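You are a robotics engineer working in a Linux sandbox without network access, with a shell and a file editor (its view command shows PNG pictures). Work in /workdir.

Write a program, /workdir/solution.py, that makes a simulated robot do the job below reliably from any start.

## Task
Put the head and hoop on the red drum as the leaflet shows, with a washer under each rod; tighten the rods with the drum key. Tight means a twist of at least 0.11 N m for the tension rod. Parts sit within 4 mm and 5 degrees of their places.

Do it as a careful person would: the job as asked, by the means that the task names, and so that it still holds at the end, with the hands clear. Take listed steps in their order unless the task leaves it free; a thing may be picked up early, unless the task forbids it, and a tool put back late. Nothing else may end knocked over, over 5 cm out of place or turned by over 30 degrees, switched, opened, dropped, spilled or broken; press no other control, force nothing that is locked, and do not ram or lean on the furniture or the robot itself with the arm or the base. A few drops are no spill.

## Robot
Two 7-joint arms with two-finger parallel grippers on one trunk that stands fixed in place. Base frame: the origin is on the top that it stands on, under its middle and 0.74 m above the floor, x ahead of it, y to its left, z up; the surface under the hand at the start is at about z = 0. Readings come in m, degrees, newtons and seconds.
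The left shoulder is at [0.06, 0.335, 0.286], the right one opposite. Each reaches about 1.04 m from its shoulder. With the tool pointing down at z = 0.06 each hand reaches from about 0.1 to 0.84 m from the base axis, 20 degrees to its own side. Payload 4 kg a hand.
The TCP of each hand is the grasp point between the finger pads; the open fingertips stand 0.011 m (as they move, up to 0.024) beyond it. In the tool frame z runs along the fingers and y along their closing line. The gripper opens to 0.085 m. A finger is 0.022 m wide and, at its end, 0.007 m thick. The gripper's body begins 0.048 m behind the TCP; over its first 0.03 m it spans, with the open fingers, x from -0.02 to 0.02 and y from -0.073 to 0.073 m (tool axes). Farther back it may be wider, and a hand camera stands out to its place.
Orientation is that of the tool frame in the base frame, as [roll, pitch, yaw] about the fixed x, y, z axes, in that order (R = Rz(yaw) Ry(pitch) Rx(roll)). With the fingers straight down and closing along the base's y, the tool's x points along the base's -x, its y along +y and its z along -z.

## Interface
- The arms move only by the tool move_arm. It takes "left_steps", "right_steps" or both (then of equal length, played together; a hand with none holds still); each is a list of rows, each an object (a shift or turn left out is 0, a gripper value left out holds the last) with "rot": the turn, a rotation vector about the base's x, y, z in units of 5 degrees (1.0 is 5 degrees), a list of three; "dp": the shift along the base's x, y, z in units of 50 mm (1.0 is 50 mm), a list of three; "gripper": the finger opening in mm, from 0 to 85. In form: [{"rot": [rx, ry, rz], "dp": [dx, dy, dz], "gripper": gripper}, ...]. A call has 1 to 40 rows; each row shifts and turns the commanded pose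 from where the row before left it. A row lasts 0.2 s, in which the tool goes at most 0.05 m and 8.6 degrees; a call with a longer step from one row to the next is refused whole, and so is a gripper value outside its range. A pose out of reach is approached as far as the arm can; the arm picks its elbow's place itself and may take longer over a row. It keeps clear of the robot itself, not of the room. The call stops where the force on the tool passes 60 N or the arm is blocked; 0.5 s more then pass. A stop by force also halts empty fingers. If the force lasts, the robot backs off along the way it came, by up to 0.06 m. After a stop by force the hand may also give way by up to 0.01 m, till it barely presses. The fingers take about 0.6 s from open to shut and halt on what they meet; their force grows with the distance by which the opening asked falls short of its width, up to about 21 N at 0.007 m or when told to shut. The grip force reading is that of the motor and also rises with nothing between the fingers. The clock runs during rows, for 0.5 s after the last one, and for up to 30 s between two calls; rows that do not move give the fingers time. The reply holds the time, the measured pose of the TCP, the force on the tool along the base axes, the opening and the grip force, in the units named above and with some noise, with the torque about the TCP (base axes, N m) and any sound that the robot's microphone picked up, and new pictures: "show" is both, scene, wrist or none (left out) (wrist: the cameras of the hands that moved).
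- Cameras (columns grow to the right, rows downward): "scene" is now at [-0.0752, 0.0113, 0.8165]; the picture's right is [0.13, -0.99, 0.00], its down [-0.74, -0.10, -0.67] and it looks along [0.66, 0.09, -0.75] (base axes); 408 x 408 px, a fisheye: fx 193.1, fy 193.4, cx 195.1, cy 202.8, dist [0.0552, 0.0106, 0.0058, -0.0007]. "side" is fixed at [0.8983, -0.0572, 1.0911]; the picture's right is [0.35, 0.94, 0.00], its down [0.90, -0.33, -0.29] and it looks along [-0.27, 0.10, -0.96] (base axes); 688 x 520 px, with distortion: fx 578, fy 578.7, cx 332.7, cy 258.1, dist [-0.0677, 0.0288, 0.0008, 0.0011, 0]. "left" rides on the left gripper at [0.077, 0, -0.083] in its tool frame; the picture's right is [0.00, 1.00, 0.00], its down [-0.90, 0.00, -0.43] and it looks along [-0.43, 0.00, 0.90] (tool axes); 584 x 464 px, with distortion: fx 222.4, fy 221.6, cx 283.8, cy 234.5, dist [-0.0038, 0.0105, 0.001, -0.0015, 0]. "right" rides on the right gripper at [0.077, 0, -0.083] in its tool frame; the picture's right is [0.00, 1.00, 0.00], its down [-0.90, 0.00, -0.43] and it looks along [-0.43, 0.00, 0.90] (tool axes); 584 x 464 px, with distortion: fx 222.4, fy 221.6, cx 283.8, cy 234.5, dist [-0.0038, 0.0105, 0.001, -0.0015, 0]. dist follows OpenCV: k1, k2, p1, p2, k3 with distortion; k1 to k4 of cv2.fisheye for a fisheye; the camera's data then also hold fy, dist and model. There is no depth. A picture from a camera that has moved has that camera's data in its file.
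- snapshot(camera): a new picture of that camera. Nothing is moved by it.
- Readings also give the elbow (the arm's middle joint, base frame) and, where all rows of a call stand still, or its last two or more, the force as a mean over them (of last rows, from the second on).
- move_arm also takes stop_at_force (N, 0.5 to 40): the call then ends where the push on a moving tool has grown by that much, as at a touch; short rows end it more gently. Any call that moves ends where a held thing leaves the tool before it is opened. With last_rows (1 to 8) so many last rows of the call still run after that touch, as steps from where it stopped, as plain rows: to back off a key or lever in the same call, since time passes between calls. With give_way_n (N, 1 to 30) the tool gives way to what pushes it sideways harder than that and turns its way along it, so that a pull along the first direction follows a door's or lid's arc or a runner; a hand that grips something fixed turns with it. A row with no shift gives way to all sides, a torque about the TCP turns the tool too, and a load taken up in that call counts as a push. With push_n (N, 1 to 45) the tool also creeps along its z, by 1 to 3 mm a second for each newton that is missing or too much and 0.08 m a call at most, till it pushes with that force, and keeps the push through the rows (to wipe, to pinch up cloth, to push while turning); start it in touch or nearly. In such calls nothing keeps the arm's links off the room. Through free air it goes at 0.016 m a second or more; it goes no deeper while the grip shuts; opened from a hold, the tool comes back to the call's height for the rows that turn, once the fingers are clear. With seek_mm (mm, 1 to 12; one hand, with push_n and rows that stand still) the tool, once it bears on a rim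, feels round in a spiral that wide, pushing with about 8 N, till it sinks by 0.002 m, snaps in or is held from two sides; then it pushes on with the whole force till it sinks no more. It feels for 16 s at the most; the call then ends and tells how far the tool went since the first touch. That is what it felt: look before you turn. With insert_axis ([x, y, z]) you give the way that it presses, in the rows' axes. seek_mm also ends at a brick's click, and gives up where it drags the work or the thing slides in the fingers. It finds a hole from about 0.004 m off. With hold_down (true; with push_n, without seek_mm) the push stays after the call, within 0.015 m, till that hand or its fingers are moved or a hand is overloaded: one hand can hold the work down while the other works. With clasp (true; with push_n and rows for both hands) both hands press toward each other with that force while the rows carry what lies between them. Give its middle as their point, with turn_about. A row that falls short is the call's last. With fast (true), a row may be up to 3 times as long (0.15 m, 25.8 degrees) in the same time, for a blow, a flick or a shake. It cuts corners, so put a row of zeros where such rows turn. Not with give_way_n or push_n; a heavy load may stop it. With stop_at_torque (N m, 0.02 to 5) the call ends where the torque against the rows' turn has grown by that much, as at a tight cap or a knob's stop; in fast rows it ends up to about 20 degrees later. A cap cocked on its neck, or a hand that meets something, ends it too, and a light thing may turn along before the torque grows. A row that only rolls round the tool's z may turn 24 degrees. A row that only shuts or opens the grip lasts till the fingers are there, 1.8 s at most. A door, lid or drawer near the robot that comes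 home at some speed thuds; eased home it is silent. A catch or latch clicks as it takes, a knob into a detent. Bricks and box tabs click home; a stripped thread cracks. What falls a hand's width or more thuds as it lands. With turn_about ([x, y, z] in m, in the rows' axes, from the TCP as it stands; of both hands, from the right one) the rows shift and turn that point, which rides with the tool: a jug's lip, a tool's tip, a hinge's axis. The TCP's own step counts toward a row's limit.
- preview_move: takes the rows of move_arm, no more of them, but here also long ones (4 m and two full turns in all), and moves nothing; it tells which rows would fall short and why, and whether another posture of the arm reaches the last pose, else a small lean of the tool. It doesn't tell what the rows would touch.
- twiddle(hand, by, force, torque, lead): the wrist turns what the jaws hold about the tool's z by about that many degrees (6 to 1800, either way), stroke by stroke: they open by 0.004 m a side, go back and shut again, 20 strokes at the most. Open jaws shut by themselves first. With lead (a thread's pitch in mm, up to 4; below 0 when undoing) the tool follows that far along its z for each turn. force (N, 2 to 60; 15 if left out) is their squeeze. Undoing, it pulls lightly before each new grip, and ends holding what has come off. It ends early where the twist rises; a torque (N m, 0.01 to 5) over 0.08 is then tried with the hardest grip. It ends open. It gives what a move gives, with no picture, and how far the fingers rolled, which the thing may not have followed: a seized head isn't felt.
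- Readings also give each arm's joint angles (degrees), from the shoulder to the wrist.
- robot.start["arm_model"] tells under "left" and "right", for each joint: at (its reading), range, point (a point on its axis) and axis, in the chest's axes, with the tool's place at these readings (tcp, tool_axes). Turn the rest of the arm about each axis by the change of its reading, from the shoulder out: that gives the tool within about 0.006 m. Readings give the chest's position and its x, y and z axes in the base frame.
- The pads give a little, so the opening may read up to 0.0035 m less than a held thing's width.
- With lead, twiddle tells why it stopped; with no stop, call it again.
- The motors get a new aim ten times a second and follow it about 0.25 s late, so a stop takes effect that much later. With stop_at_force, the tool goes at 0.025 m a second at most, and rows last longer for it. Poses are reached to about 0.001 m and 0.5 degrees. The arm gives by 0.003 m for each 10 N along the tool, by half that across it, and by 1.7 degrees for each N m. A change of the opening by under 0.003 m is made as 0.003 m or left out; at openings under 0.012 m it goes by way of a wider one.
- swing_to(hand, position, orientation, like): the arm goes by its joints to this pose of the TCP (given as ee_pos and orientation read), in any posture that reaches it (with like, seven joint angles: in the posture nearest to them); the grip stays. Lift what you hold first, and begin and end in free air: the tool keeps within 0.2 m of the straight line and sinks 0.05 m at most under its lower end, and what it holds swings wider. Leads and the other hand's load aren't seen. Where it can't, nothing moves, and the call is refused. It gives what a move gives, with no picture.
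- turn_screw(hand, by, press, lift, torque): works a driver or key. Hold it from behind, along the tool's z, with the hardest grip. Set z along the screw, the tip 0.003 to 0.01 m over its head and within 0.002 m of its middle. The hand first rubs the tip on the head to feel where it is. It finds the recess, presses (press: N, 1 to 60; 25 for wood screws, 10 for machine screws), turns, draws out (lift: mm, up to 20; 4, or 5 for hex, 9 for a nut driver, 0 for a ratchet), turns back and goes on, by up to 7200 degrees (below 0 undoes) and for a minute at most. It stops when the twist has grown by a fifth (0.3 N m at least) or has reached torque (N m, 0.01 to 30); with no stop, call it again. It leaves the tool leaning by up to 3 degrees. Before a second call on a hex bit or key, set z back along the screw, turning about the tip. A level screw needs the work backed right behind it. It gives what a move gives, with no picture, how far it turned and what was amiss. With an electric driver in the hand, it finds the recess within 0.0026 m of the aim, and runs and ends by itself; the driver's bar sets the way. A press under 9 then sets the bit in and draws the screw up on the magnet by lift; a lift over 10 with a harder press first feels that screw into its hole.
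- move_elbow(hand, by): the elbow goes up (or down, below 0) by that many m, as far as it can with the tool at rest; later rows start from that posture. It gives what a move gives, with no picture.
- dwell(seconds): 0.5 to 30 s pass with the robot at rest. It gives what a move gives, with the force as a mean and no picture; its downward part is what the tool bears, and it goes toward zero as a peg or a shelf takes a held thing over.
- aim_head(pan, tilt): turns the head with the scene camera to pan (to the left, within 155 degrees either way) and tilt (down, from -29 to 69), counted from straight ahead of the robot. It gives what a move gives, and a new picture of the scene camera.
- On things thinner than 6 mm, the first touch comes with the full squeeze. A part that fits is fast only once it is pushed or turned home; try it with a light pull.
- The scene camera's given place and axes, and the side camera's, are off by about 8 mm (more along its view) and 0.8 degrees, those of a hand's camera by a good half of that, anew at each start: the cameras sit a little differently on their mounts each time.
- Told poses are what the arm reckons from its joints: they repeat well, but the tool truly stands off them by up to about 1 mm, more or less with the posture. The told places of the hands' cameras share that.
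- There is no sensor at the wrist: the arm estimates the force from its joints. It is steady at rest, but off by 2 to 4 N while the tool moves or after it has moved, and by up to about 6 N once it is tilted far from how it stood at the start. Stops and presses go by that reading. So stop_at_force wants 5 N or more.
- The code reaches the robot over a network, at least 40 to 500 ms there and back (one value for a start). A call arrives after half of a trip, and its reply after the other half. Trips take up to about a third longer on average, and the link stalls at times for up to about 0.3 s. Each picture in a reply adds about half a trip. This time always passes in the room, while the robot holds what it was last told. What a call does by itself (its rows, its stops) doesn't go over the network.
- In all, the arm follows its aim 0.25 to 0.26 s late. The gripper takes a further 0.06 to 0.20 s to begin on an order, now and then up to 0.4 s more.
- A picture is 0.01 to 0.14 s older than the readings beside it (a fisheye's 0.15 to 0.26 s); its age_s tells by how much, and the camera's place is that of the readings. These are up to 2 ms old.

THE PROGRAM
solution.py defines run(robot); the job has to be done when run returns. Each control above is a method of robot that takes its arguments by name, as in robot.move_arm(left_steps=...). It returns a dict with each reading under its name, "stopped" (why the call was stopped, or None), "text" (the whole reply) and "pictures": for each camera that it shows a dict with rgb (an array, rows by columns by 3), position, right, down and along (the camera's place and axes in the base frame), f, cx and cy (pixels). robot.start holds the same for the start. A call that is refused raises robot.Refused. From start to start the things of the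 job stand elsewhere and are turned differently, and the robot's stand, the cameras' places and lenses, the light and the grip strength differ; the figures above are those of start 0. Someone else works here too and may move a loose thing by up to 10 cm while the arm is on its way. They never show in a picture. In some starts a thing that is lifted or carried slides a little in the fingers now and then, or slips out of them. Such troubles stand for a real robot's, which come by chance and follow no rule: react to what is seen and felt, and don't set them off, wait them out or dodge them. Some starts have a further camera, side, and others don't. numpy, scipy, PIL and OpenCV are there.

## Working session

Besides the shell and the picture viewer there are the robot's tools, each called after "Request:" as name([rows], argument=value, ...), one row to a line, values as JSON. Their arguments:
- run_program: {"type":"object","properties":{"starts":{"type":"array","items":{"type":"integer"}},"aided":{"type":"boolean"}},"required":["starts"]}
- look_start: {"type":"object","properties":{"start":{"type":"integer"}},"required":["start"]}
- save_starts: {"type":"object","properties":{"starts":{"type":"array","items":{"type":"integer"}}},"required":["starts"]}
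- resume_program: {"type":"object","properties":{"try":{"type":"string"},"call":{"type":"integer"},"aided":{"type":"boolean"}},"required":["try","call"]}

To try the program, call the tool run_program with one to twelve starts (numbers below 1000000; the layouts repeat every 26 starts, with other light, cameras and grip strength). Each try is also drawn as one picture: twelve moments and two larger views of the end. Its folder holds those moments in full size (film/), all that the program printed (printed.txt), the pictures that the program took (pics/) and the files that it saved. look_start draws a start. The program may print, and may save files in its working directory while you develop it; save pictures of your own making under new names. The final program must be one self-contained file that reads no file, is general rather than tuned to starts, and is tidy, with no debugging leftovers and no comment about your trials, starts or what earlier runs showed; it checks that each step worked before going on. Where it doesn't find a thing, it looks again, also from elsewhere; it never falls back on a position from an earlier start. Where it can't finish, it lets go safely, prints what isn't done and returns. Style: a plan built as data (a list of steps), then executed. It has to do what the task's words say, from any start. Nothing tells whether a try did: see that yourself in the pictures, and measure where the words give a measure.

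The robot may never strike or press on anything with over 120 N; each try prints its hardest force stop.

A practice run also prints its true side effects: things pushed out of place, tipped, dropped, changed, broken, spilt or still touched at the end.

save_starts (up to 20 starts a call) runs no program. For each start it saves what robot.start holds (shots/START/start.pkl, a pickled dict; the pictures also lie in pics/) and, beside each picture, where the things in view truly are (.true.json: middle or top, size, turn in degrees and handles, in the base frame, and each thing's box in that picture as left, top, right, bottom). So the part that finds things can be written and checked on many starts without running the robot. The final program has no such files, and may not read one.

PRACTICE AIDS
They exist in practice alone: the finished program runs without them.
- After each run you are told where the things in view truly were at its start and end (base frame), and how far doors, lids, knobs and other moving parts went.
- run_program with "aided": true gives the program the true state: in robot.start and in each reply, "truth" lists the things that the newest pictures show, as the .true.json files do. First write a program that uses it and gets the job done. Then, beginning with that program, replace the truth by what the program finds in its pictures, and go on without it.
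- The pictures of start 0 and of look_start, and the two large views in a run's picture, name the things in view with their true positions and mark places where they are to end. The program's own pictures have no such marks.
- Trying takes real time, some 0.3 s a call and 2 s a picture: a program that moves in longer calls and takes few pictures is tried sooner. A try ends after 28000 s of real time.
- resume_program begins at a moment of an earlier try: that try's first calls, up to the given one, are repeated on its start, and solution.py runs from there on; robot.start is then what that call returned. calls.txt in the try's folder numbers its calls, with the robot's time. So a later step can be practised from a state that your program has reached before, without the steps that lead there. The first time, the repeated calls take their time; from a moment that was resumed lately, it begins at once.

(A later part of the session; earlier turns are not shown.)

```bash
cd /workdir && cat src/c_rig.py src/e_job.py
```

```text
# ---------------------------------------------------------------- room and arms

def gripper_points(opening):
    """Points on the hull of a gripper and its camera, in the tool's axes."""
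    half, tip = opening / 2, fingertip(opening)
    profile = [(0.011, half, tip), (0.011, half + 0.007, tip), (0.011, half, tip - 0.012),
               (0.011, half + 0.008, tip - 0.012), (0.011, half, tip - 0.024), (0.0135, half + 0.012, tip - 0.024),
               (0.0135, half + 0.018, tip - 0.038), (0.0195, half + 0.004, tip - 0.042),
               (0.0195, half + 0.004, tip - 0.056), (0.0195, half / 2 + 0.04, -0.042),
               (0.02, 0.0, -0.048), (0.02, 0.015, -0.048), (0.02, 0.03, -0.048), (0.02, 0.073, -0.06),
               (0.038, 0.0, -0.078), (0.032, 0.03, -0.078), (0.02, 0.073, -0.078),
               (0.045, 0.0, -0.14), (0.032, 0.032, -0.14)]
    hull = [(x * s, y * side, z) for x, y, z in profile for s in (1, 0, -1) for side in (1, -1)]
    camera = [(x, y, z) for x, z in ((0.058, -0.09), (0.096, -0.072), (0.107, -0.095)) for y in (-0.022, 0, 0.022)]
    return np.array(hull + camera)


def from_post(points, centre, radius, top):
    """Distance of points from an upright cylinder; below 0 inside it."""
    out, up = np.linalg.norm(points[..., :2] - centre[:2], axis=-1) - radius, points[..., 2] - top
    return np.hypot(np.maximum(out, 0), np.maximum(up, 0)) + np.minimum(np.maximum(out, up), 0)


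def from_box(points, centre, edges):
    """Distance of points from a box with these three edges; below 0 inside it."""
    sizes = np.linalg.norm(edges, axis=1)
    beyond = abs((points - centre) @ edges.T) / sizes - sizes / 2
    return np.linalg.norm(np.maximum(beyond, 0), axis=-1) + np.minimum(beyond.max(-1), 0)


def between(start, end, step, step_turn, extra_turn=0.0):
    """Poses from `start` to `end`; the turn about the vertical may go the long way round."""
    (side0, lean0), (side1, lean1) = side_and_lean(start.axes), side_and_lean(end.axes)
    swing = wrap(side1 - side0) + extra_turn
    count = int(np.ceil(max(norm(end.at - start.at) / step, np.hypot(swing, 1.3 * norm(lean1 - lean0)) / step_turn, 1)))
    return [Pose(start.at + (end.at - start.at) * u, turn(lean0 + (lean1 - lean0) * u) @ tool_axes(side0 + swing * u))
            for u in np.arange(1, count + 1) / count]


def row(shift=(0.0, 0.0, 0.0), spin=(0.0, 0.0, 0.0)):
    return {"dp": [float(x) / 0.05 for x in shift], "rot": [float(x) / 5 for x in spin]}


class Rig:
    """The robot, with its newest readings."""

    def __init__(self, robot):
        self.robot, self.readings = robot, robot.start
        self.left, self.right = self.hands = [Hand(self, name) for name in ("left", "right")]

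    def call(self, control, **arguments):
        try:
            self.readings = getattr(self.robot, control)(**arguments)
        except self.robot.Refused as refusal:
            raise Trouble(f"the robot refused a move ({refusal})") from refusal
        for hand in self.hands:
            hand.check_aim()
        return self.readings["stopped"]

    def play(self, paths, opening=None, **options):
        """Take each hand through its poses, in step; tell why it stopped early, if it did."""
        count = max(map(len, paths.values()))
        for first in range(0, count, 40):
            steps = {}
            for hand, poses in paths.items():
                poses = [hand.aim] + (poses + poses[-1:] * count)[first:min(first + 40, count)]
                if norm(poses[1].at - poses[0].at) > 0.049:
                    raise Trouble(f"the {hand.name} hand fell behind on its way")
                rows = [row(b.at - a.at, rotvec(b.axes @ a.axes.T)) for a, b in zip(poses, poses[1:])]
                if opening is not None:
                    rows[0]["gripper"] = 1000 * min(opening, WIDE_OPEN)
                steps[hand.name + "_steps"], hand.aim = rows, poses[-1]
            stopped = self.call("move_arm", **steps, **options)
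            if stopped:
                for hand in paths:
                    hand.aim = hand.pose
                return stopped
        return None

    def move(self, goals, step=0.04, opening=None, **options):
        paths = {hand: between(hand.aim, goal, step, 8.0) for hand, goal in goals.items()}
        return self.play(paths, opening, **options)


class Hand:
    """One arm with its gripper and camera."""

    def __init__(self, rig, name):
        self.rig, self.name, self.outward = rig, name, 1 if name == "left" else -1
        model, chest = rig.readings["arm_model"][name], np.array(rig.readings["chest position"])
        self.zero, self.limits = np.array(model["at"]), np.array(model["range"])[:, 1]
        self.pivots, self.hinges = np.array(model["point"]) + chest, np.array(model["axis"])
        self.hinges /= np.linalg.norm(self.hinges, axis=1, keepdims=True)
        self.home = Pose(np.array(model["tcp"]) + chest, Rotation.from_matrix(np.array(model["tool_axes"]).T).as_matrix())
        self.shoulder = self.pivots[1]
        self.mount, self.braced = np.zeros(6), False
        self.aim = self.pose

    def read(self, what):
        return np.array(self.rig.readings[f"{self.name}_{what}"], float)

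    @property
    def pose(self):
        return Pose(self.read("ee_pos"), Rotation.from_euler("xyz", self.read("orientation"), degrees=True).as_matrix())

    @property
    def opening(self):
        return float(self.read("grip_width"))

    @property
    def wrist(self):
        """The last joint's angle, counted so that it grows as the tool rolls clockwise."""
        return self.outward * float(self.read("joint angles")[6])

    def check_aim(self):
        """Rows count from the commanded pose, which the robot resets where the arm fell short of it."""
        pose = self.pose
        if norm(pose.at - self.aim.at) > (0.015 if self.braced else 0.005) or norm(rotvec(pose.axes @ self.aim.axes.T)) > 2.5:
            self.aim = pose

    def spare_reach(self, pose):
        return REACH - norm(pose.at - WRIST * pose.axes[:, 2] - self.shoulder)

    def within_reach(self, pose):
        """The pose, drawn level toward the shoulder as far as needed."""
        wrist = pose.at - WRIST * pose.axes[:, 2] - self.shoulder
        excess = norm(wrist[:2]) - np.sqrt(max(REACH ** 2 - wrist[2] ** 2, 0.0))
        return pose.shifted(-max(excess, 0.0) * heading(bearing(wrist)))

    def wrist_angles(self, poses):
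        """The last joint's angle at each pose of a path, foreseen from the arm's model."""
        q, angles = self.read("joint angles"), []
        for pose in poses:
            for _ in range(3):
                spin, shift, pivots, hinges = np.eye(3), np.zeros(3), [], []
                for pivot, hinge, joint in zip(self.pivots, self.hinges, turn(self.hinges * (q - self.zero)[:, None])):
                    pivots.append(spin @ pivot + shift)
                    hinges.append(spin @ hinge)
                    shift, spin = shift + spin @ (pivot - joint @ pivot), spin @ joint
                at, hinges = spin @ self.home.at + shift, np.array(hinges)
                error = np.r_[pose.at - at, 0.3 * np.radians(rotvec(pose.axes @ (spin @ self.home.axes).T))]
                jacobian = np.vstack([np.cross(hinges, at - pivots).T, 0.3 * hinges.T])
                q = q + np.degrees(jacobian.T @ np.linalg.solve(jacobian @ jacobian.T + 1e-4 * np.eye(6), error))
                q[3] = max(q[3], 3.0)
            angles.append(q[6])
        return np.array(angles)

    def route(self, goal, height=0.0, then=()):
        """Up to `height`, across, and down to the goal, turning the way that the wrist allows."""
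        start = self.aim
        height = height if norm(level(goal.at - start.at)) > 0.065 or abs(wrap(goal.side - start.side)) > 15 else min(height, max(start.at[2], goal.at[2]))
        rise, over = (pose.shifted(max(height - pose.at[2], 0.0) * UP) for pose in (start, goal))
        up = between(start, rise, 0.03, 8.0) + [rise] if rise.at[2] > start.at[2] + 0.001 else []
        down = [over] + between(over, goal, 0.025, 8.0) if over.at[2] > goal.at[2] + 0.001 else []
        ways = [[self.within_reach(pose) for pose in up + between(rise, over, 0.04, 8.0, extra) + down]
                for extra in (0.0, 360.0, -360.0) if abs(wrap(goal.side - start.side) + extra) < 365]
        return min(ways, key=lambda way: len(way) + 10 * max(abs(self.wrist_angles(way + list(then))).max(), 176))

    def travel(self, goal, height=0.0, opening=None, then=()):
        way = self.route(goal, height, then)
        stopped = self.rig.play({self: way + way[-1:] * 2}, opening)
        if stopped:
            raise Trouble(f"the {self.name} hand was stopped on its way ({stopped})")
        if norm(self.pose.at - way[-1].at) > 0.02:
            raise Trouble(f"the {self.name} hand did not get there")
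        self.rebase()

    def rebase(self):
        """In free air, count the next rows from where the tool really is."""
        if norm(self.pose.at - self.aim.at) > 0.0012:
            self.aim = Pose(self.pose.at, self.aim.axes)

    def move(self, goal, step=0.04, opening=None, **options):
        return self.rig.move({self: goal}, step, opening, **options)

    def rise(self, by, step=0.01, **options):
        return self.move(self.within_reach(self.aim.shifted(by * UP)), step, **options)

    def settle(self, goal, tip, within=0.0005):
        """Bring a point of the tool to its place by the readings; a small hop each time frees the joints."""
        for _ in range(3):
            error = goal.point(tip) - self.pose.point(tip)
            if norm(error[:2]) < within and abs(error[2]) < 0.001:
                break
            aim = Pose(self.aim.at + (error if norm(error) > 0.002 else 0.6 * error), goal.axes)
            hop = aim.shifted(0.002 * UP)
            self.rig.play({self: between(self.aim, hop, 0.01, 4.0) + [hop, aim]})

    def feel(self, goal, force=6.0, step=0.002):
        """Go gently toward a pose; tell whether something was touched."""
        return bool(self.move(goal, step, stop_at_force=force))

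    def grip(self, opening):
        self.rig.play({self: [self.aim]}, opening)
        return self.opening

    def look(self):
        picture = self.rig.robot.snapshot(camera=self.name)["pictures"][self.name]
        return View(picture, self.pose, self.opening, self.mount)

    def look_from(self, pose, height=CRUISE, opening=None):
        self.travel(pose, height, opening)
        return self.look()

    def park(self):
        goal = Pose(np.array([0.45, 0.42 * self.outward, 0.28]), tool_axes(0.0))
        if norm(self.aim.at - goal.at) > 0.01:
            self.travel(goal, CRUISE)

    def unwind(self):
        """Swing an arm whose shoulder is turned far round into the usual posture."""
        if abs(self.read("joint angles")[0]) > 90:
            goal = Pose(np.array([0.50, 0.42 * self.outward, 0.38]), tool_axes(0.0))
            self.travel(goal, goal.at[2])
            self.rig.call("swing_to", hand=self.name, position=goal.at.tolist(), orientation=[180, 0, 0], like=USUAL_POSTURE)
            self.aim = self.pose


# ---------------------------------------------------------------- what is known of the workplace

class Job:
    """The robot and what it has found out so far."""

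    def __init__(self, robot):
        self.rig = Rig(robot)
        self.left, self.right = self.rig.hands
        self.leaflet = self.rack = self.stand = self.drum = self.head = None
        self.ring = None  # the middle of the ring on the head, once the head is on the shell
        self.clasp = self.held = None
        self.drum_shape = [(SHELL_RADIUS, SHELL_TOP)]
        self.lug_top = LUG_TOP
        self.washers, self.rods = {}, {}
        self.key, self.key_on, self.key_flip = None, None, 0.0

    def station(self, index):
        """Heading of a lug from the drum's middle."""
        return self.drum.yaw + 90 * index

    def lug(self, index, z=0.0):
        return level(self.drum.at, z) + LUG_CIRCLE * heading(self.station(index))

    def slot(self, along):
        """A place on the rack's middle line, measured from the first washer."""
        return self.rack.at + along * heading(self.rack.yaw + 90)

    def gaps(self, points, drum=True):
        """The distance of each point from the things that must not be bumped."""
        face = self.leaflet.put(np.hstack([LEAFLET_FACE, LEAFLET_FACE]))[:, :3]
        width, slope = face[1] - face[0], face[3] - face[0]
        depth = 0.1 * np.cross(width, slope) / norm(width) / norm(slope)
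        gaps = [from_box(points, face.mean(0) - depth / 2, np.array([width, slope, depth])),
                from_post(points, self.stand, STAND_RADIUS, HEAD_ON_STAND + HEAD_TALL)]
        gaps += [from_post(points, self.slot(along), RACK_HALF + 0.004, RACK_TOP + (0.04 if along > 0.14 else 0.008))
                 for along in np.arange(*RACK_ENDS, 0.015)]
        if drum:
            gaps += [from_post(points, self.drum.at, radius, top) for radius, top in self.drum_shape]
            gaps += [from_post(points, self.lug(k), EAR_ROUND, ROD_SEAT + ROD_LONG if k in self.rods else self.lug_top)
                     for k in range(4)]
        return np.min(gaps, 0)

    def alone(self, hand):
        """This hand, with the other one out of its way."""
        for other in self.rig.hands:
            if other is not hand:
                other.park()
        return hand

    def nearest(self, pose):
        return max(self.rig.hands, key=lambda hand: hand.spare_reach(pose))


def seek(hand, stations, finder, what):
    """Look from one station after another until the finder has a result."""
    views = []
    for pose in stations:
        views.append(hand.look_from(pose, min(pose.at[2], 0.3)))
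        found = finder(views[-2:])
        if found is not None:
            return found
    raise Trouble(f"{what} was not found")


def overviews(hand, first_y):
    """High viewpoints over the workplace, beginning near a given side of it."""
    ys = sorted((-0.22, 0.0, 0.22), key=lambda y: abs(y - first_y))
    return [viewpoint((x, y, z), side * -hand.outward) for x, z, side in ((0.46, 0.44, 20), (0.42, 0.46, 75))
            for y in ys if y * hand.outward > -0.1]


def above(centre, hand, z, count=3):
    """Viewpoints straight over a round thing, with the fingers on different sides."""
    away = bearing(centre - hand.shoulder)
    return [viewpoint(level(centre, z) - 0.015 * heading(away + a), away + a) for a in (35, -45, 0)[:count]]


def around(centre, hand):
    """Viewpoints over the drum's edge, from which its lugs show beside the head."""
    away = bearing(centre - hand.shoulder)
    return [viewpoint(level(centre, 0.32) + 0.11 * heading(away + a), away + a / 3) for a in (90, 180, -90)]


def calibrate(hand, ring):
    """Measure how the camera sits on its hand by turning it over the head's ring; give the ring's middle."""
    away = bearing(ring - hand.shoulder)
    stations = [(100, 0.10, 0.0), (0, 0.10, 0.0), (-100, 0.10, 0.0), (-100, 0.045, 0.0), (0, 0.045, 0.0),
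                (0, 0.07, -0.06), (100, 0.045, 0.0), (100, 0.07, -0.06), (100, 0.07, 0.03)]
    views = [hand.look_from(Pose(ring + up * UP + out * heading(away + a), tool_axes(away + a)), CRUISE if k == 0 else 0.0, WIDE_OPEN)
             for k, (a, up, out) in enumerate(stations)]
    hand.mount, ring = solve_mount(views, ring)
    return ring


def locate_head(job):
    def on_stand(views):
        return find_head(views[-1], HEAD_ON_STAND)
    job.head = Spot(level(seek(job.alone(job.right), overviews(job.right, -0.22), on_stand, "the head"), HEAD_ON_STAND))


def measure_right_camera(job):
    job.head.at = calibrate(job.alone(job.right), job.head.at + HEAD_TALL * UP) - HEAD_TALL * UP
    job.stand = level(job.head.at)


def locate_furnishings(job):
    hand = job.alone(job.right)
    stations = [viewpoint(eye, side) for eye, side in (((0.42, -0.16, 0.46), 80), ((0.42, 0.10, 0.46), 70),
                                                       ((0.50, 0.0, 0.44), 20), ((0.38, -0.05, 0.46), 100))]

    def both(views):
        found = (find_leaflet(views), find_rack(views), find_shell(views)) if len(views) > 1 else (None,)
        return None if any(thing is None for thing in found) else found
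    job.leaflet, job.rack, shell = seek(hand, stations, both, "the leaflet, the rack or the shell")
    job.drum = Spot(shell)


def locate_shell(job):
    """The bare shell and its lugs, from straight above; if it is no longer there, look for it."""
    hand = job.alone(job.right)
    for _ in range(3):
        views = [hand.look_from(pose, CRUISE, WIDE_OPEN) for pose in above(job.drum.at, hand, 0.335, 2)]
        centre = find_shell(views, (job.drum.at, 0.016))
        yaw = None if centre is None else find_lugs(views, centre)
        if yaw is not None:
            job.drum, job.ring = Spot(centre, yaw), level(centre, HEAD_SEAT + HEAD_TALL)
            return
        job.drum = Spot(seek(hand, overviews(hand, 0.0), find_shell, "the shell"))
    raise Trouble("the shell's lugs were not found")


def locate_drum(job, hand):
    """The drum with the head on it, looked for anew; what stands on it has moved with it."""
    ring = seek(hand, overviews(hand, job.drum.at[1]), lambda views: find_head(views[-1], HEAD_SEAT, (job.drum.at, 0.16)), "the drum")
    views = [hand.look_from(pose, CRUISE) for pose in above(ring, hand, 0.335, 2)]
    rings = [found for view in views if (found := find_ring(view, level(ring, job.ring[2]))) is not None]
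    if not rings:
        raise Trouble("the drum is no longer where it was")
    centre, yaws = level(np.mean(rings, 0)), job.drum.yaw + np.arange(-45, 45, 0.5)
    if norm(centre - level(job.ring)) < 0.003:
        return
    if job.lug_top == EAR_SEAT:
        yaw = find_ears(views, Spot(centre + HOOP_SEAT * UP), yaws, 0.06)
    else:
        yaw = find_lugs(views + [hand.look_from(pose, CRUISE) for pose in around(centre, hand)], centre, job.drum_shape, yaws)
    if yaw is None:
        raise Trouble("the drum's lugs were not found")
    for part in [*job.washers.values(), *job.rods.values(), *[job.key] * (job.key_on is not None)]:
        part.at, part.yaw = centre + turn((yaw - job.drum.yaw) * UP) @ (part.at - job.drum.at), part.yaw + yaw - job.drum.yaw
    job.drum, job.ring = Spot(centre, yaw), level(centre, job.ring[2])
```

```bash
cd /workdir && cat src/g_small.py src/i_lost.py src/y_plan.py src/z_run.py
```

```text
# ---------------------------------------------------------------- washers and rods
# A shape gives a part's outline, about the middle of its foot, as seen from an eye in the part's axes.

EAR_EDGE = np.vstack([arc(0.0107, -0.003, 20, -58, 58),
                      *(segment((0.006, 0.0089 * s, -0.003), (-0.007, 0.0184 * s, -0.003), 10) for s in (1, -1))])
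WASHER_TRIES = [(ahead, 0.0, 0.0) for ahead in (0.0, 0.002, -0.002, 0.004, -0.004)]
WASHER_PLAY = 0.0015  # how far a rod can stand off the middle of an ear's hole


def washer_shape(eye):
    return np.vstack([post(eye, WASHER_RADIUS, 0.0, WASHER_TALL), arc(WASHER_BORE, WASHER_TALL - 0.001, 14)])


def rod_shape(eye):
    corners = ROD_SQUARE / np.sqrt(2) * heading(np.arange(45, 406, 90)) + ROD_LONG * UP
    return np.vstack([arc(*ROD_COLLAR, 28), *(segment(a, b, 4) for a, b in zip(corners, corners[1:]))])


def key_shape(eye):
    return block(eye, KEY_WING, KEY_TALL, 0.003)


def bare_ear(eye):
    return np.vstack([EAR_EDGE, arc(0.0040, -0.0015, 20)])


def washer_on_ear(eye):
    return np.vstack([EAR_EDGE, washer_shape(eye)])


def racked_rod(eye):
    edges = [segment((x, -0.025, RACK_TOP), (x, 0.025, RACK_TOP), 14) for x in (-RACK_HALF, RACK_HALF)]
    holes = [arc(0.0033, RACK_TOP, 12, centre=(0.0, y)) for y in (-RACK_PITCH, 0.0, RACK_PITCH)]
    return np.vstack([rod_shape(eye), *edges, *holes])


def rack_end(eye):
    """The top of the rack, about the foot of the key's peg."""
    end = RACK_ENDS[1] - KEY_SLOT
    return np.vstack([*(segment((x, -0.04, 0.0), (x, end, 0.0), 20) for x in (-RACK_HALF, RACK_HALF)),
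                      segment((-RACK_HALF, end, 0.0), (RACK_HALF, end, 0.0), 24)])


def racked_key(eye):
    return np.vstack([key_shape(eye), rack_end(eye)])


def over_ear(shape, spot, station):
    """The shape of a part that stands at a lug, with the washer and the ear below its head."""
    below = placed(np.vstack([EAR_EDGE, arc(WASHER_RADIUS, WASHER_TALL, 28)]), (EAR_SEAT - spot.at[2]) * UP, station - spot.yaw)
    return lambda eye: np.vstack([shape(eye), below])


def locate(views, shape, guess, reach=0.005, least=0.25):
    """A small thing near a guess and at its height; None if it is not there."""
    outlines = {view: guess.put(shape(turn(-guess.yaw * UP) @ (view.eye - guess.at))) for view in views}
    shift, = search(views, outlines[views[0]], grid((0.0, 0.0), reach, 0.0005), 1.0)
    shift, match = fit(views, lambda values, view: placed(outlines[view], level(values)), shift[:2], (0.0005, 0.0005), (0.7,))
    return Spot(guess.at + level(shift), guess.yaw) if match > least else None


@dataclass
class Part:
    """A kind of small part, and how the fingers take it."""
    name: str
    racked: object  # its shape in the rack
    slots: tuple  # its places along the rack
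    foot: float  # the height of its foot there
    grip: float  # the height of the fingertips over its foot
    inset: float  # how far from the middle of the pads it is held
    lean: float
    opening: float
    width: float

    def pose(self, foot, side):
        tip = np.array([-self.inset, 0.0, fingertip(self.width)])
        return pose_with(tip, foot + self.grip * UP, tool_axes(side, self.lean, side + 180))

    def home(self, job, index=0):
        return Spot(level(job.slot(self.slots[index]), self.foot), job.rack.yaw)


WASHER = Part("washer", washer_shape, tuple(RACK_PITCH * np.arange(4)), RACK_TOP, 0.0025, 0.0045, 10.0, 0.026, 0.0142)
ROD = Part("rod", racked_rod, tuple(RACK_PITCH * np.arange(4, 8)), 0.0, 0.0523, 0.003, 10.0, 0.020, 0.0053)
KEY = Part("key", racked_key, (KEY_SLOT,), RACK_TOP, 0.027, 0.0, 0.0, 0.024, 0.007)


@dataclass
class Rod:
    """A rod in its lug: its foot, the heading of its head's flats, and how far it has been turned in."""
    at: np.ndarray
    yaw: float
    turned: float = 0.0

    @property
    def socket(self):
        """Where the key's foot is when it is on this rod."""
        return self.at + (ROD_LONG - KEY_SOCKET) * UP


class Grasp:
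    """A small part between the fingers of a hand."""

    def __init__(self, hand, part, foot):
        self.hand, self.part = hand, part
        self.tip = (foot - hand.pose.at) @ hand.pose.axes * (1, 0, 1)

    def pose(self, foot, side):
        return pose_with(self.tip, foot, self.part.pose(foot, side).axes)

    @property
    def foot(self):
        return self.hand.pose.point(self.tip)

    def holds(self):
        return -0.002 < self.hand.opening - self.part.width < 0.003

    def check(self):
        if not self.holds():
            raise Trouble(f"the {self.part.name} is no longer in the fingers")

    def survey(self, foot, side):
        """Two views of what lies below, with the part's foot carried to a place."""
        views = [self.hand.look_from(self.pose(foot - inward * heading(side), side)) for inward in (0.022, 0.0)]
        self.check()
        return views

    def aim_at(self, foot, side):
        self.hand.settle(self.pose(foot, side), self.tip)

    def lower(self, z, force=6.0):
        """Straight down until the part's foot is at this height or touches; give its height."""
        self.hand.feel(self.hand.aim.shifted((z - self.foot[2]) * UP), force)
        self.check()
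        return self.foot[2]

    def insert(self, mouth, side, least, most, force, tries):
        """Sink the part's foot in at a mouth; where it meets the edge, lift it and try a little beside."""
        for ahead, aside, twist in tries:
            self.aim_at(mouth + turn(side * UP) @ (ahead, aside, 0.007), side + twist)
            if self.lower(mouth[2] - most, force) < mouth[2] - least:
                return
            self.hand.rise(0.007)
        raise Trouble(f"the {self.part.name} did not go in")

    def firm(self):
        """Whether the part holds the hand still against a slight sway to either side."""
        hand, rest, places = self.hand, self.hand.aim, []
        across = rest.axes[:, 1]
        for sway in (0.002, -0.002):
            hand.rig.play({hand: [rest.shifted(sway * across)] * 3})
            places.append(hand.pose.at @ across)
        hand.move(rest)
        return places[0] - places[1] < 0.0007

    def regrip(self, foot):
        """Open on the standing part, and shut again with the tool's axis over its foot."""
        hand = self.hand
        hand.grip(self.part.opening)
        hand.rise(0.003)
        pose = self.part.pose(foot, hand.pose.side)
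        hand.aim = hand.pose
        hand.move(pose)
        hand.grip(0.0)
        self.tip = (foot - hand.pose.at) @ hand.pose.axes * (1, 0, 1)
        self.check()


def room(job, hand, part, foot, side, drum=True):
    """How much clearance and reach a hand has to spare when it holds a part at a place."""
    pose = part.pose(foot, side)
    body = gripper_points(part.opening)
    gap = job.gaps(pose.point(body[body[:, 2] < -0.01]), drum).min()
    return min(gap, hand.spare_reach(pose.shifted(0.03 * UP)))


def take(job, hand, part, shape, guess, side):
    """Shut the fingers on a standing part."""
    hover = part.pose(guess.at + 0.022 * UP, side)
    found = locate([hand.look_from(hover, CRUISE, part.opening)], shape, guess, 0.0035, 0.25)
    if found is None:
        found = locate([hand.look_from(hover.shifted(0.015 * UP - 0.05 * heading(side)), 0.0)], shape, guess, 0.008, 0.25)
    if found is None:
        raise Trouble(f"the {part.name} was not found")
    pose = part.pose(found.at, side)
    if norm(level(pose.at - hand.aim.at)) > 0.01:
        hand.travel(pose.shifted(0.008 * UP))
    hand.settle(pose.shifted(0.008 * UP), (found.at - pose.at) @ pose.axes)
    hand.feel(hand.aim.shifted((pose.at[2] - hand.pose.at[2]) * UP))
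    hand.grip(0.0)
    job.held = Grasp(hand, part, found.at)
    job.held.check()
    return job.held


def fetch(job, part, index):
    """A part from the rack, in the hand that has the most room there and at the lug it is for."""
    home = part.home(job, index)
    place = job.lug(index, EAR_SEAT if part is WASHER else EAR_SEAT + WASHER_TALL)

    def ease(hand, side):
        return (min(room(job, hand, part, home.at, side), room(job, hand, part, place, job.station(index), drum=False), 0.025)
                - 0.00002 * abs(side) + 0.01 * hand.spare_reach(part.pose(home.at, side)))
    hand, side = max(product(job.rig.hands, home.yaw + np.array([0, 90, -90])), key=lambda pair: ease(*pair))
    grasp = take(job, job.alone(hand), part, part.racked, home, side)
    hand.rise(RACK_TOP + 0.014 - part.foot, 0.006)
    grasp.check()
    return grasp


def let_go(job, rise=0.03):
    hand = job.held.hand
    hand.grip(job.held.part.width + 0.011)
    job.held = None
    hand.rise(rise)
    return hand


def put_washer(job, index):
    side, seat = job.station(index), job.lug(index, EAR_SEAT)
    hand = job.nearest(WASHER.pose(seat, side))
    if index not in job.washers:
        grasp = job.held or fetch(job, WASHER, index)
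        ear = locate(grasp.survey(seat + 0.035 * UP, side), bare_ear, Spot(seat, side), 0.006, 0.22)
        if ear is None:
            raise Trouble("an ear of the hoop was not found")
        grasp.aim_at(ear.at + 0.009 * UP, side)
        grasp.lower(EAR_SEAT + 0.0005)
        hand, job.washers[index] = let_go(job), ear
    for out, up in ((0.02, 0.052), (-0.04, 0.06)):
        pose = Pose(seat + up * UP + out * heading(side), tool_axes(side, WASHER.lean, side + 180))
        washer = locate([job.alone(hand).look_from(pose, CRUISE, 0.04)], washer_shape, job.washers[index], 0.004)
        if washer is not None:
            job.washers[index] = washer
            return
    raise Trouble("a washer does not sit on its ear")


def thread_rod(grasp, axis, side, swing):
    """Push a rod down along an axis, its tip swung a little off it; tell whether the lug's thread took it."""
    hand, along = grasp.hand, (swing - ROD.grip * UP) / norm(swing - ROD.grip * UP)
    axes = turn(np.degrees(np.cross(-UP, along))) @ ROD.pose(axis, side).axes
    hand.settle(pose_with(grasp.tip, level(axis + swing, LUG_TOP + 0.006), axes), grasp.tip)
    hand.feel(hand.aim.shifted((grasp.foot[2] - ROD_SEAT + 0.002) * along), 8.0)
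    grasp.check()
    return grasp.firm() or grasp.firm()


def put_rod(job, index):
    side, washer, grasp = job.station(index), job.washers[index], job.held or fetch(job, ROD, index)
    washer = locate(grasp.survey(washer.at + (WASHER_TALL + 0.025) * UP, side), washer_on_ear, washer, 0.004, 0.22)
    if washer is None:
        raise Trouble("a washer was not found on its ear")
    grasp.insert(washer.at + WASHER_TALL * UP, side, 0.008, 0.030, 6.0, WASHER_TRIES)
    toward = level(job.lug(index) - washer.at)
    axis = washer.at + toward * min(0.55, WASHER_PLAY / norm(toward))
    for swing in [np.zeros(3), *0.0025 * heading(bearing(toward) + np.array([0, 72, -72, 144, -144]))]:
        if thread_rod(grasp, axis, side, swing):
            job.washers[index], job.rods[index] = washer, Rod(level(grasp.foot, ROD_SEAT), side)
            return let_go(job)
        grasp.hand.rise(LUG_TOP + 0.005 - grasp.foot[2], 0.004)
    grasp.aim_at(level(washer.at, LUG_TOP + 0.008), side)
    raise Trouble("a rod does not go into its lug")


# ---------------------------------------------------------------- a part that has slipped from the fingers

SKIN = HEAD_SEAT + HEAD_TALL  # the height of the head's skin on the drum
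SHANK, SHAFT = 0.0057, 0.0024


def whole_key(eye):
    return np.vstack([key_shape(eye), post(eye, SHANK, 0.0, KEY_TALL - KEY_WING[2])[14:]])


def whole_rod(eye):
    radius, z = ROD_COLLAR
    return np.vstack([post(eye, SHAFT, 0.0, z - 0.003)[28:], arc(radius, z - 0.0018, 12), arc(radius, z, 12),
                      post(eye, 0.003, z, ROD_LONG)[14:]])


@dataclass
class Loose:
    """How a kind of part looks and rests when it is loose."""
    shape: object
    tall: float
    rests: tuple  # the turns from upright that it comes to rest in, each with the height of its middle


LOOSE = {KEY.name: Loose(whole_key, KEY_TALL, (((0, 0, 0), 0.020), ((99, 0, 0), 0.0073), ((0, 53, 0), 0.0165))),
         ROD.name: Loose(whole_rod, ROD_LONG, (((0, 0, 0), 0.030), ((87, 0, 0), 0.004)))}


def specks(job, view, z):
    """The places on the bare table, or on the head's skin, where a view shows the most fine detail."""
    points = grid(job.drum.at, 0.3, 0.002, z)
    out = np.linalg.norm(points[:, :2] - job.drum.at[:2], axis=1)
    bare = view.sees(points) & (points[:, 0] < job.rack.at[0] + 0.053)
    if z:
        bare &= (out < SHELL_RADIUS) & (abs(out - HEAD_RING) > 0.0015)
    else:
        for height in np.arange(0.0, 0.25, 0.022):
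            bare[bare] = job.gaps(points[bare] + (view.eye - points[bare]) * height / view.eye[2]) > 0.001
    side = round(len(points) ** 0.5)
    bare = cv2.erode(bare.reshape(side, side).astype(np.uint8), np.ones((5, 5), np.uint8)).ravel() > 0
    if not bare.any():
        return []
    plain = np.log(cv2.medianBlur(np.ascontiguousarray(view.picture["rgb"]), 11) + np.float32(15))
    fine = abs(cv2.GaussianBlur(view.log - plain, (0, 0), 0.6).mean(2))
    busy = sample(cv2.GaussianBlur(np.minimum(fine, 0.2), (0, 0), 1.0), view.project(points))
    busy = np.maximum(busy - 2 * np.median(busy[bare]) - 0.01, 0) * bare
    busy = cv2.GaussianBlur(busy.reshape(side, side), (0, 0), 6.0).ravel()
    found = []
    for _ in range(3):
        found.append((busy.max(), points[busy.argmax()]))
        busy[np.linalg.norm(points - found[-1][1], axis=1) < 0.045] = 0
    return found


def lying(views, loose, tilt, middle, reach):
    """A part in one way of resting, with its middle near a place: the match and its pose."""
    def pose(values):
        axes = turn(values[2] * UP) @ turn(tilt)
        return Pose(middle + level(values) - axes[:, 2] * loose.tall / 2, axes)

    def model(values, view):
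        part = pose(values)
        outline = loose.shape((view.eye - part.at) @ part.axes)
        return np.hstack([part.point(outline[:, :3]), outline[:, 3:] @ part.axes.T])
    guesses = [np.r_[search(views[:1], model((0, 0, yaw), views[0])[::2], grid((0, 0), reach, 0.002), 1.5)[0][:2], yaw]
               for yaw in range(0, 360 if any(tilt) else 180, 10)]
    guesses.sort(key=lambda values: -agreement(views, lambda view: model(values, view), 1.5))
    values, match = max((fit(views, model, guess, (0.001, 0.001, 2.0)) for guess in guesses[:4]), key=lambda pair: pair[1])
    return match, pose(values)


def identify(views, loose, place, reach=0.016):
    """The best match of a part that rests at about a place, seen there by the first view."""
    eye = views[0].eye
    return max((lying(views, loose, tilt, place + (eye - place) * height / (eye[2] - place[2]), reach)
                for tilt, height in loose.rests), key=lambda pair: pair[0])


# ---------------------------------------------------------------- the plan

def unwind_arms(job):
    for hand in job.rig.hands:
        hand.unwind()


def clear_hands(job):
    for hand in job.rig.hands:
        hand.park()


TRIES, CROSSWISE = 4, (3, 1, 0, 2)
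PLAN = [
    ("ready the arms", unwind_arms),
    ("find the head", locate_head),
    ("measure the right camera", measure_right_camera),
    ("find the leaflet and the rack", locate_furnishings),
    ("put the head on the shell", fit_head),
    ("measure the left camera", measure_left_camera),
    ("put the hoop on the head", fit_hoop_on),
    *((f"put washer {k + 1} on its ear", put_washer, k) for k in range(4)),
    *((f"put rod {k + 1} into its lug", put_rod, k) for k in range(4)),
    *((f"run rod {k + 1} down", run_down, k) for k in range(4)),
    *((f"tighten rod {k + 1}", tighten, k) for k in CROSSWISE),
    ("put the key back", return_key),
    ("move the hands clear", clear_hands),
]


def free_hands(job):
    """Put down what is clasped, leave the key on its rod, and lift the hands into free air."""
    if job.clasp is not None:
        job.clasp.put_back()
    if job.key_on is not None and job.held is not None:
        leave_key(job, job.rods[job.key_on].socket)
    if job.held is not None and not job.held.holds():
        job.held = None
    for hand in job.rig.hands:
        hand.braced, hand.aim = False, hand.pose
        if hand.opening < 0.023 and (job.held is None or job.held.hand is not hand):
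            hand.grip(0.024)
    job.rig.move({hand: hand.within_reach(hand.aim.shifted(max(CRUISE - hand.aim.at[2], 0.0) * UP)) for hand in job.rig.hands}, 0.01)


def recover(job):
    """After trouble: free the hands, and see where the drum is."""
    free_hands(job)
    unwind_arms(job)
    if len(job.drum_shape) > 1:
        locate_drum(job, job.alone(job.held.hand if job.held else job.right))


def lay_down(job):
    """Set a held small part down on the table, beside the drum."""
    if job.held is not None:
        hand = job.held.hand
        hand.travel(job.held.pose(level(job.drum.at, 0.03) + 0.19 * heading(90 * hand.outward), 0.0), CRUISE)
        job.held.lower(0.0)
        let_go(job)


def attempt(job, name, action, *arguments):
    """Do one step of the plan, trying again after trouble; tell whether it is done."""
    for retry in range(TRIES):
        try:
            if retry:
                recover(job)
            action(job, *arguments)
            return True
        except Trouble as trouble:
            print(f"{name}: {trouble}")
    return False


def give_up(job, steps):
    for action in (free_hands, lay_down, clear_hands):
        try:
            action(job)
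        except Trouble as trouble:
            print(f"while letting go: {trouble}")
    print("Not done: " + "; ".join(name for name, *_ in steps))


def run(robot):
    job = Job(robot)
    for number, step in enumerate(PLAN):
        if not attempt(job, *step):
            return give_up(job, PLAN[number:])
    print("The drum is assembled.")
```

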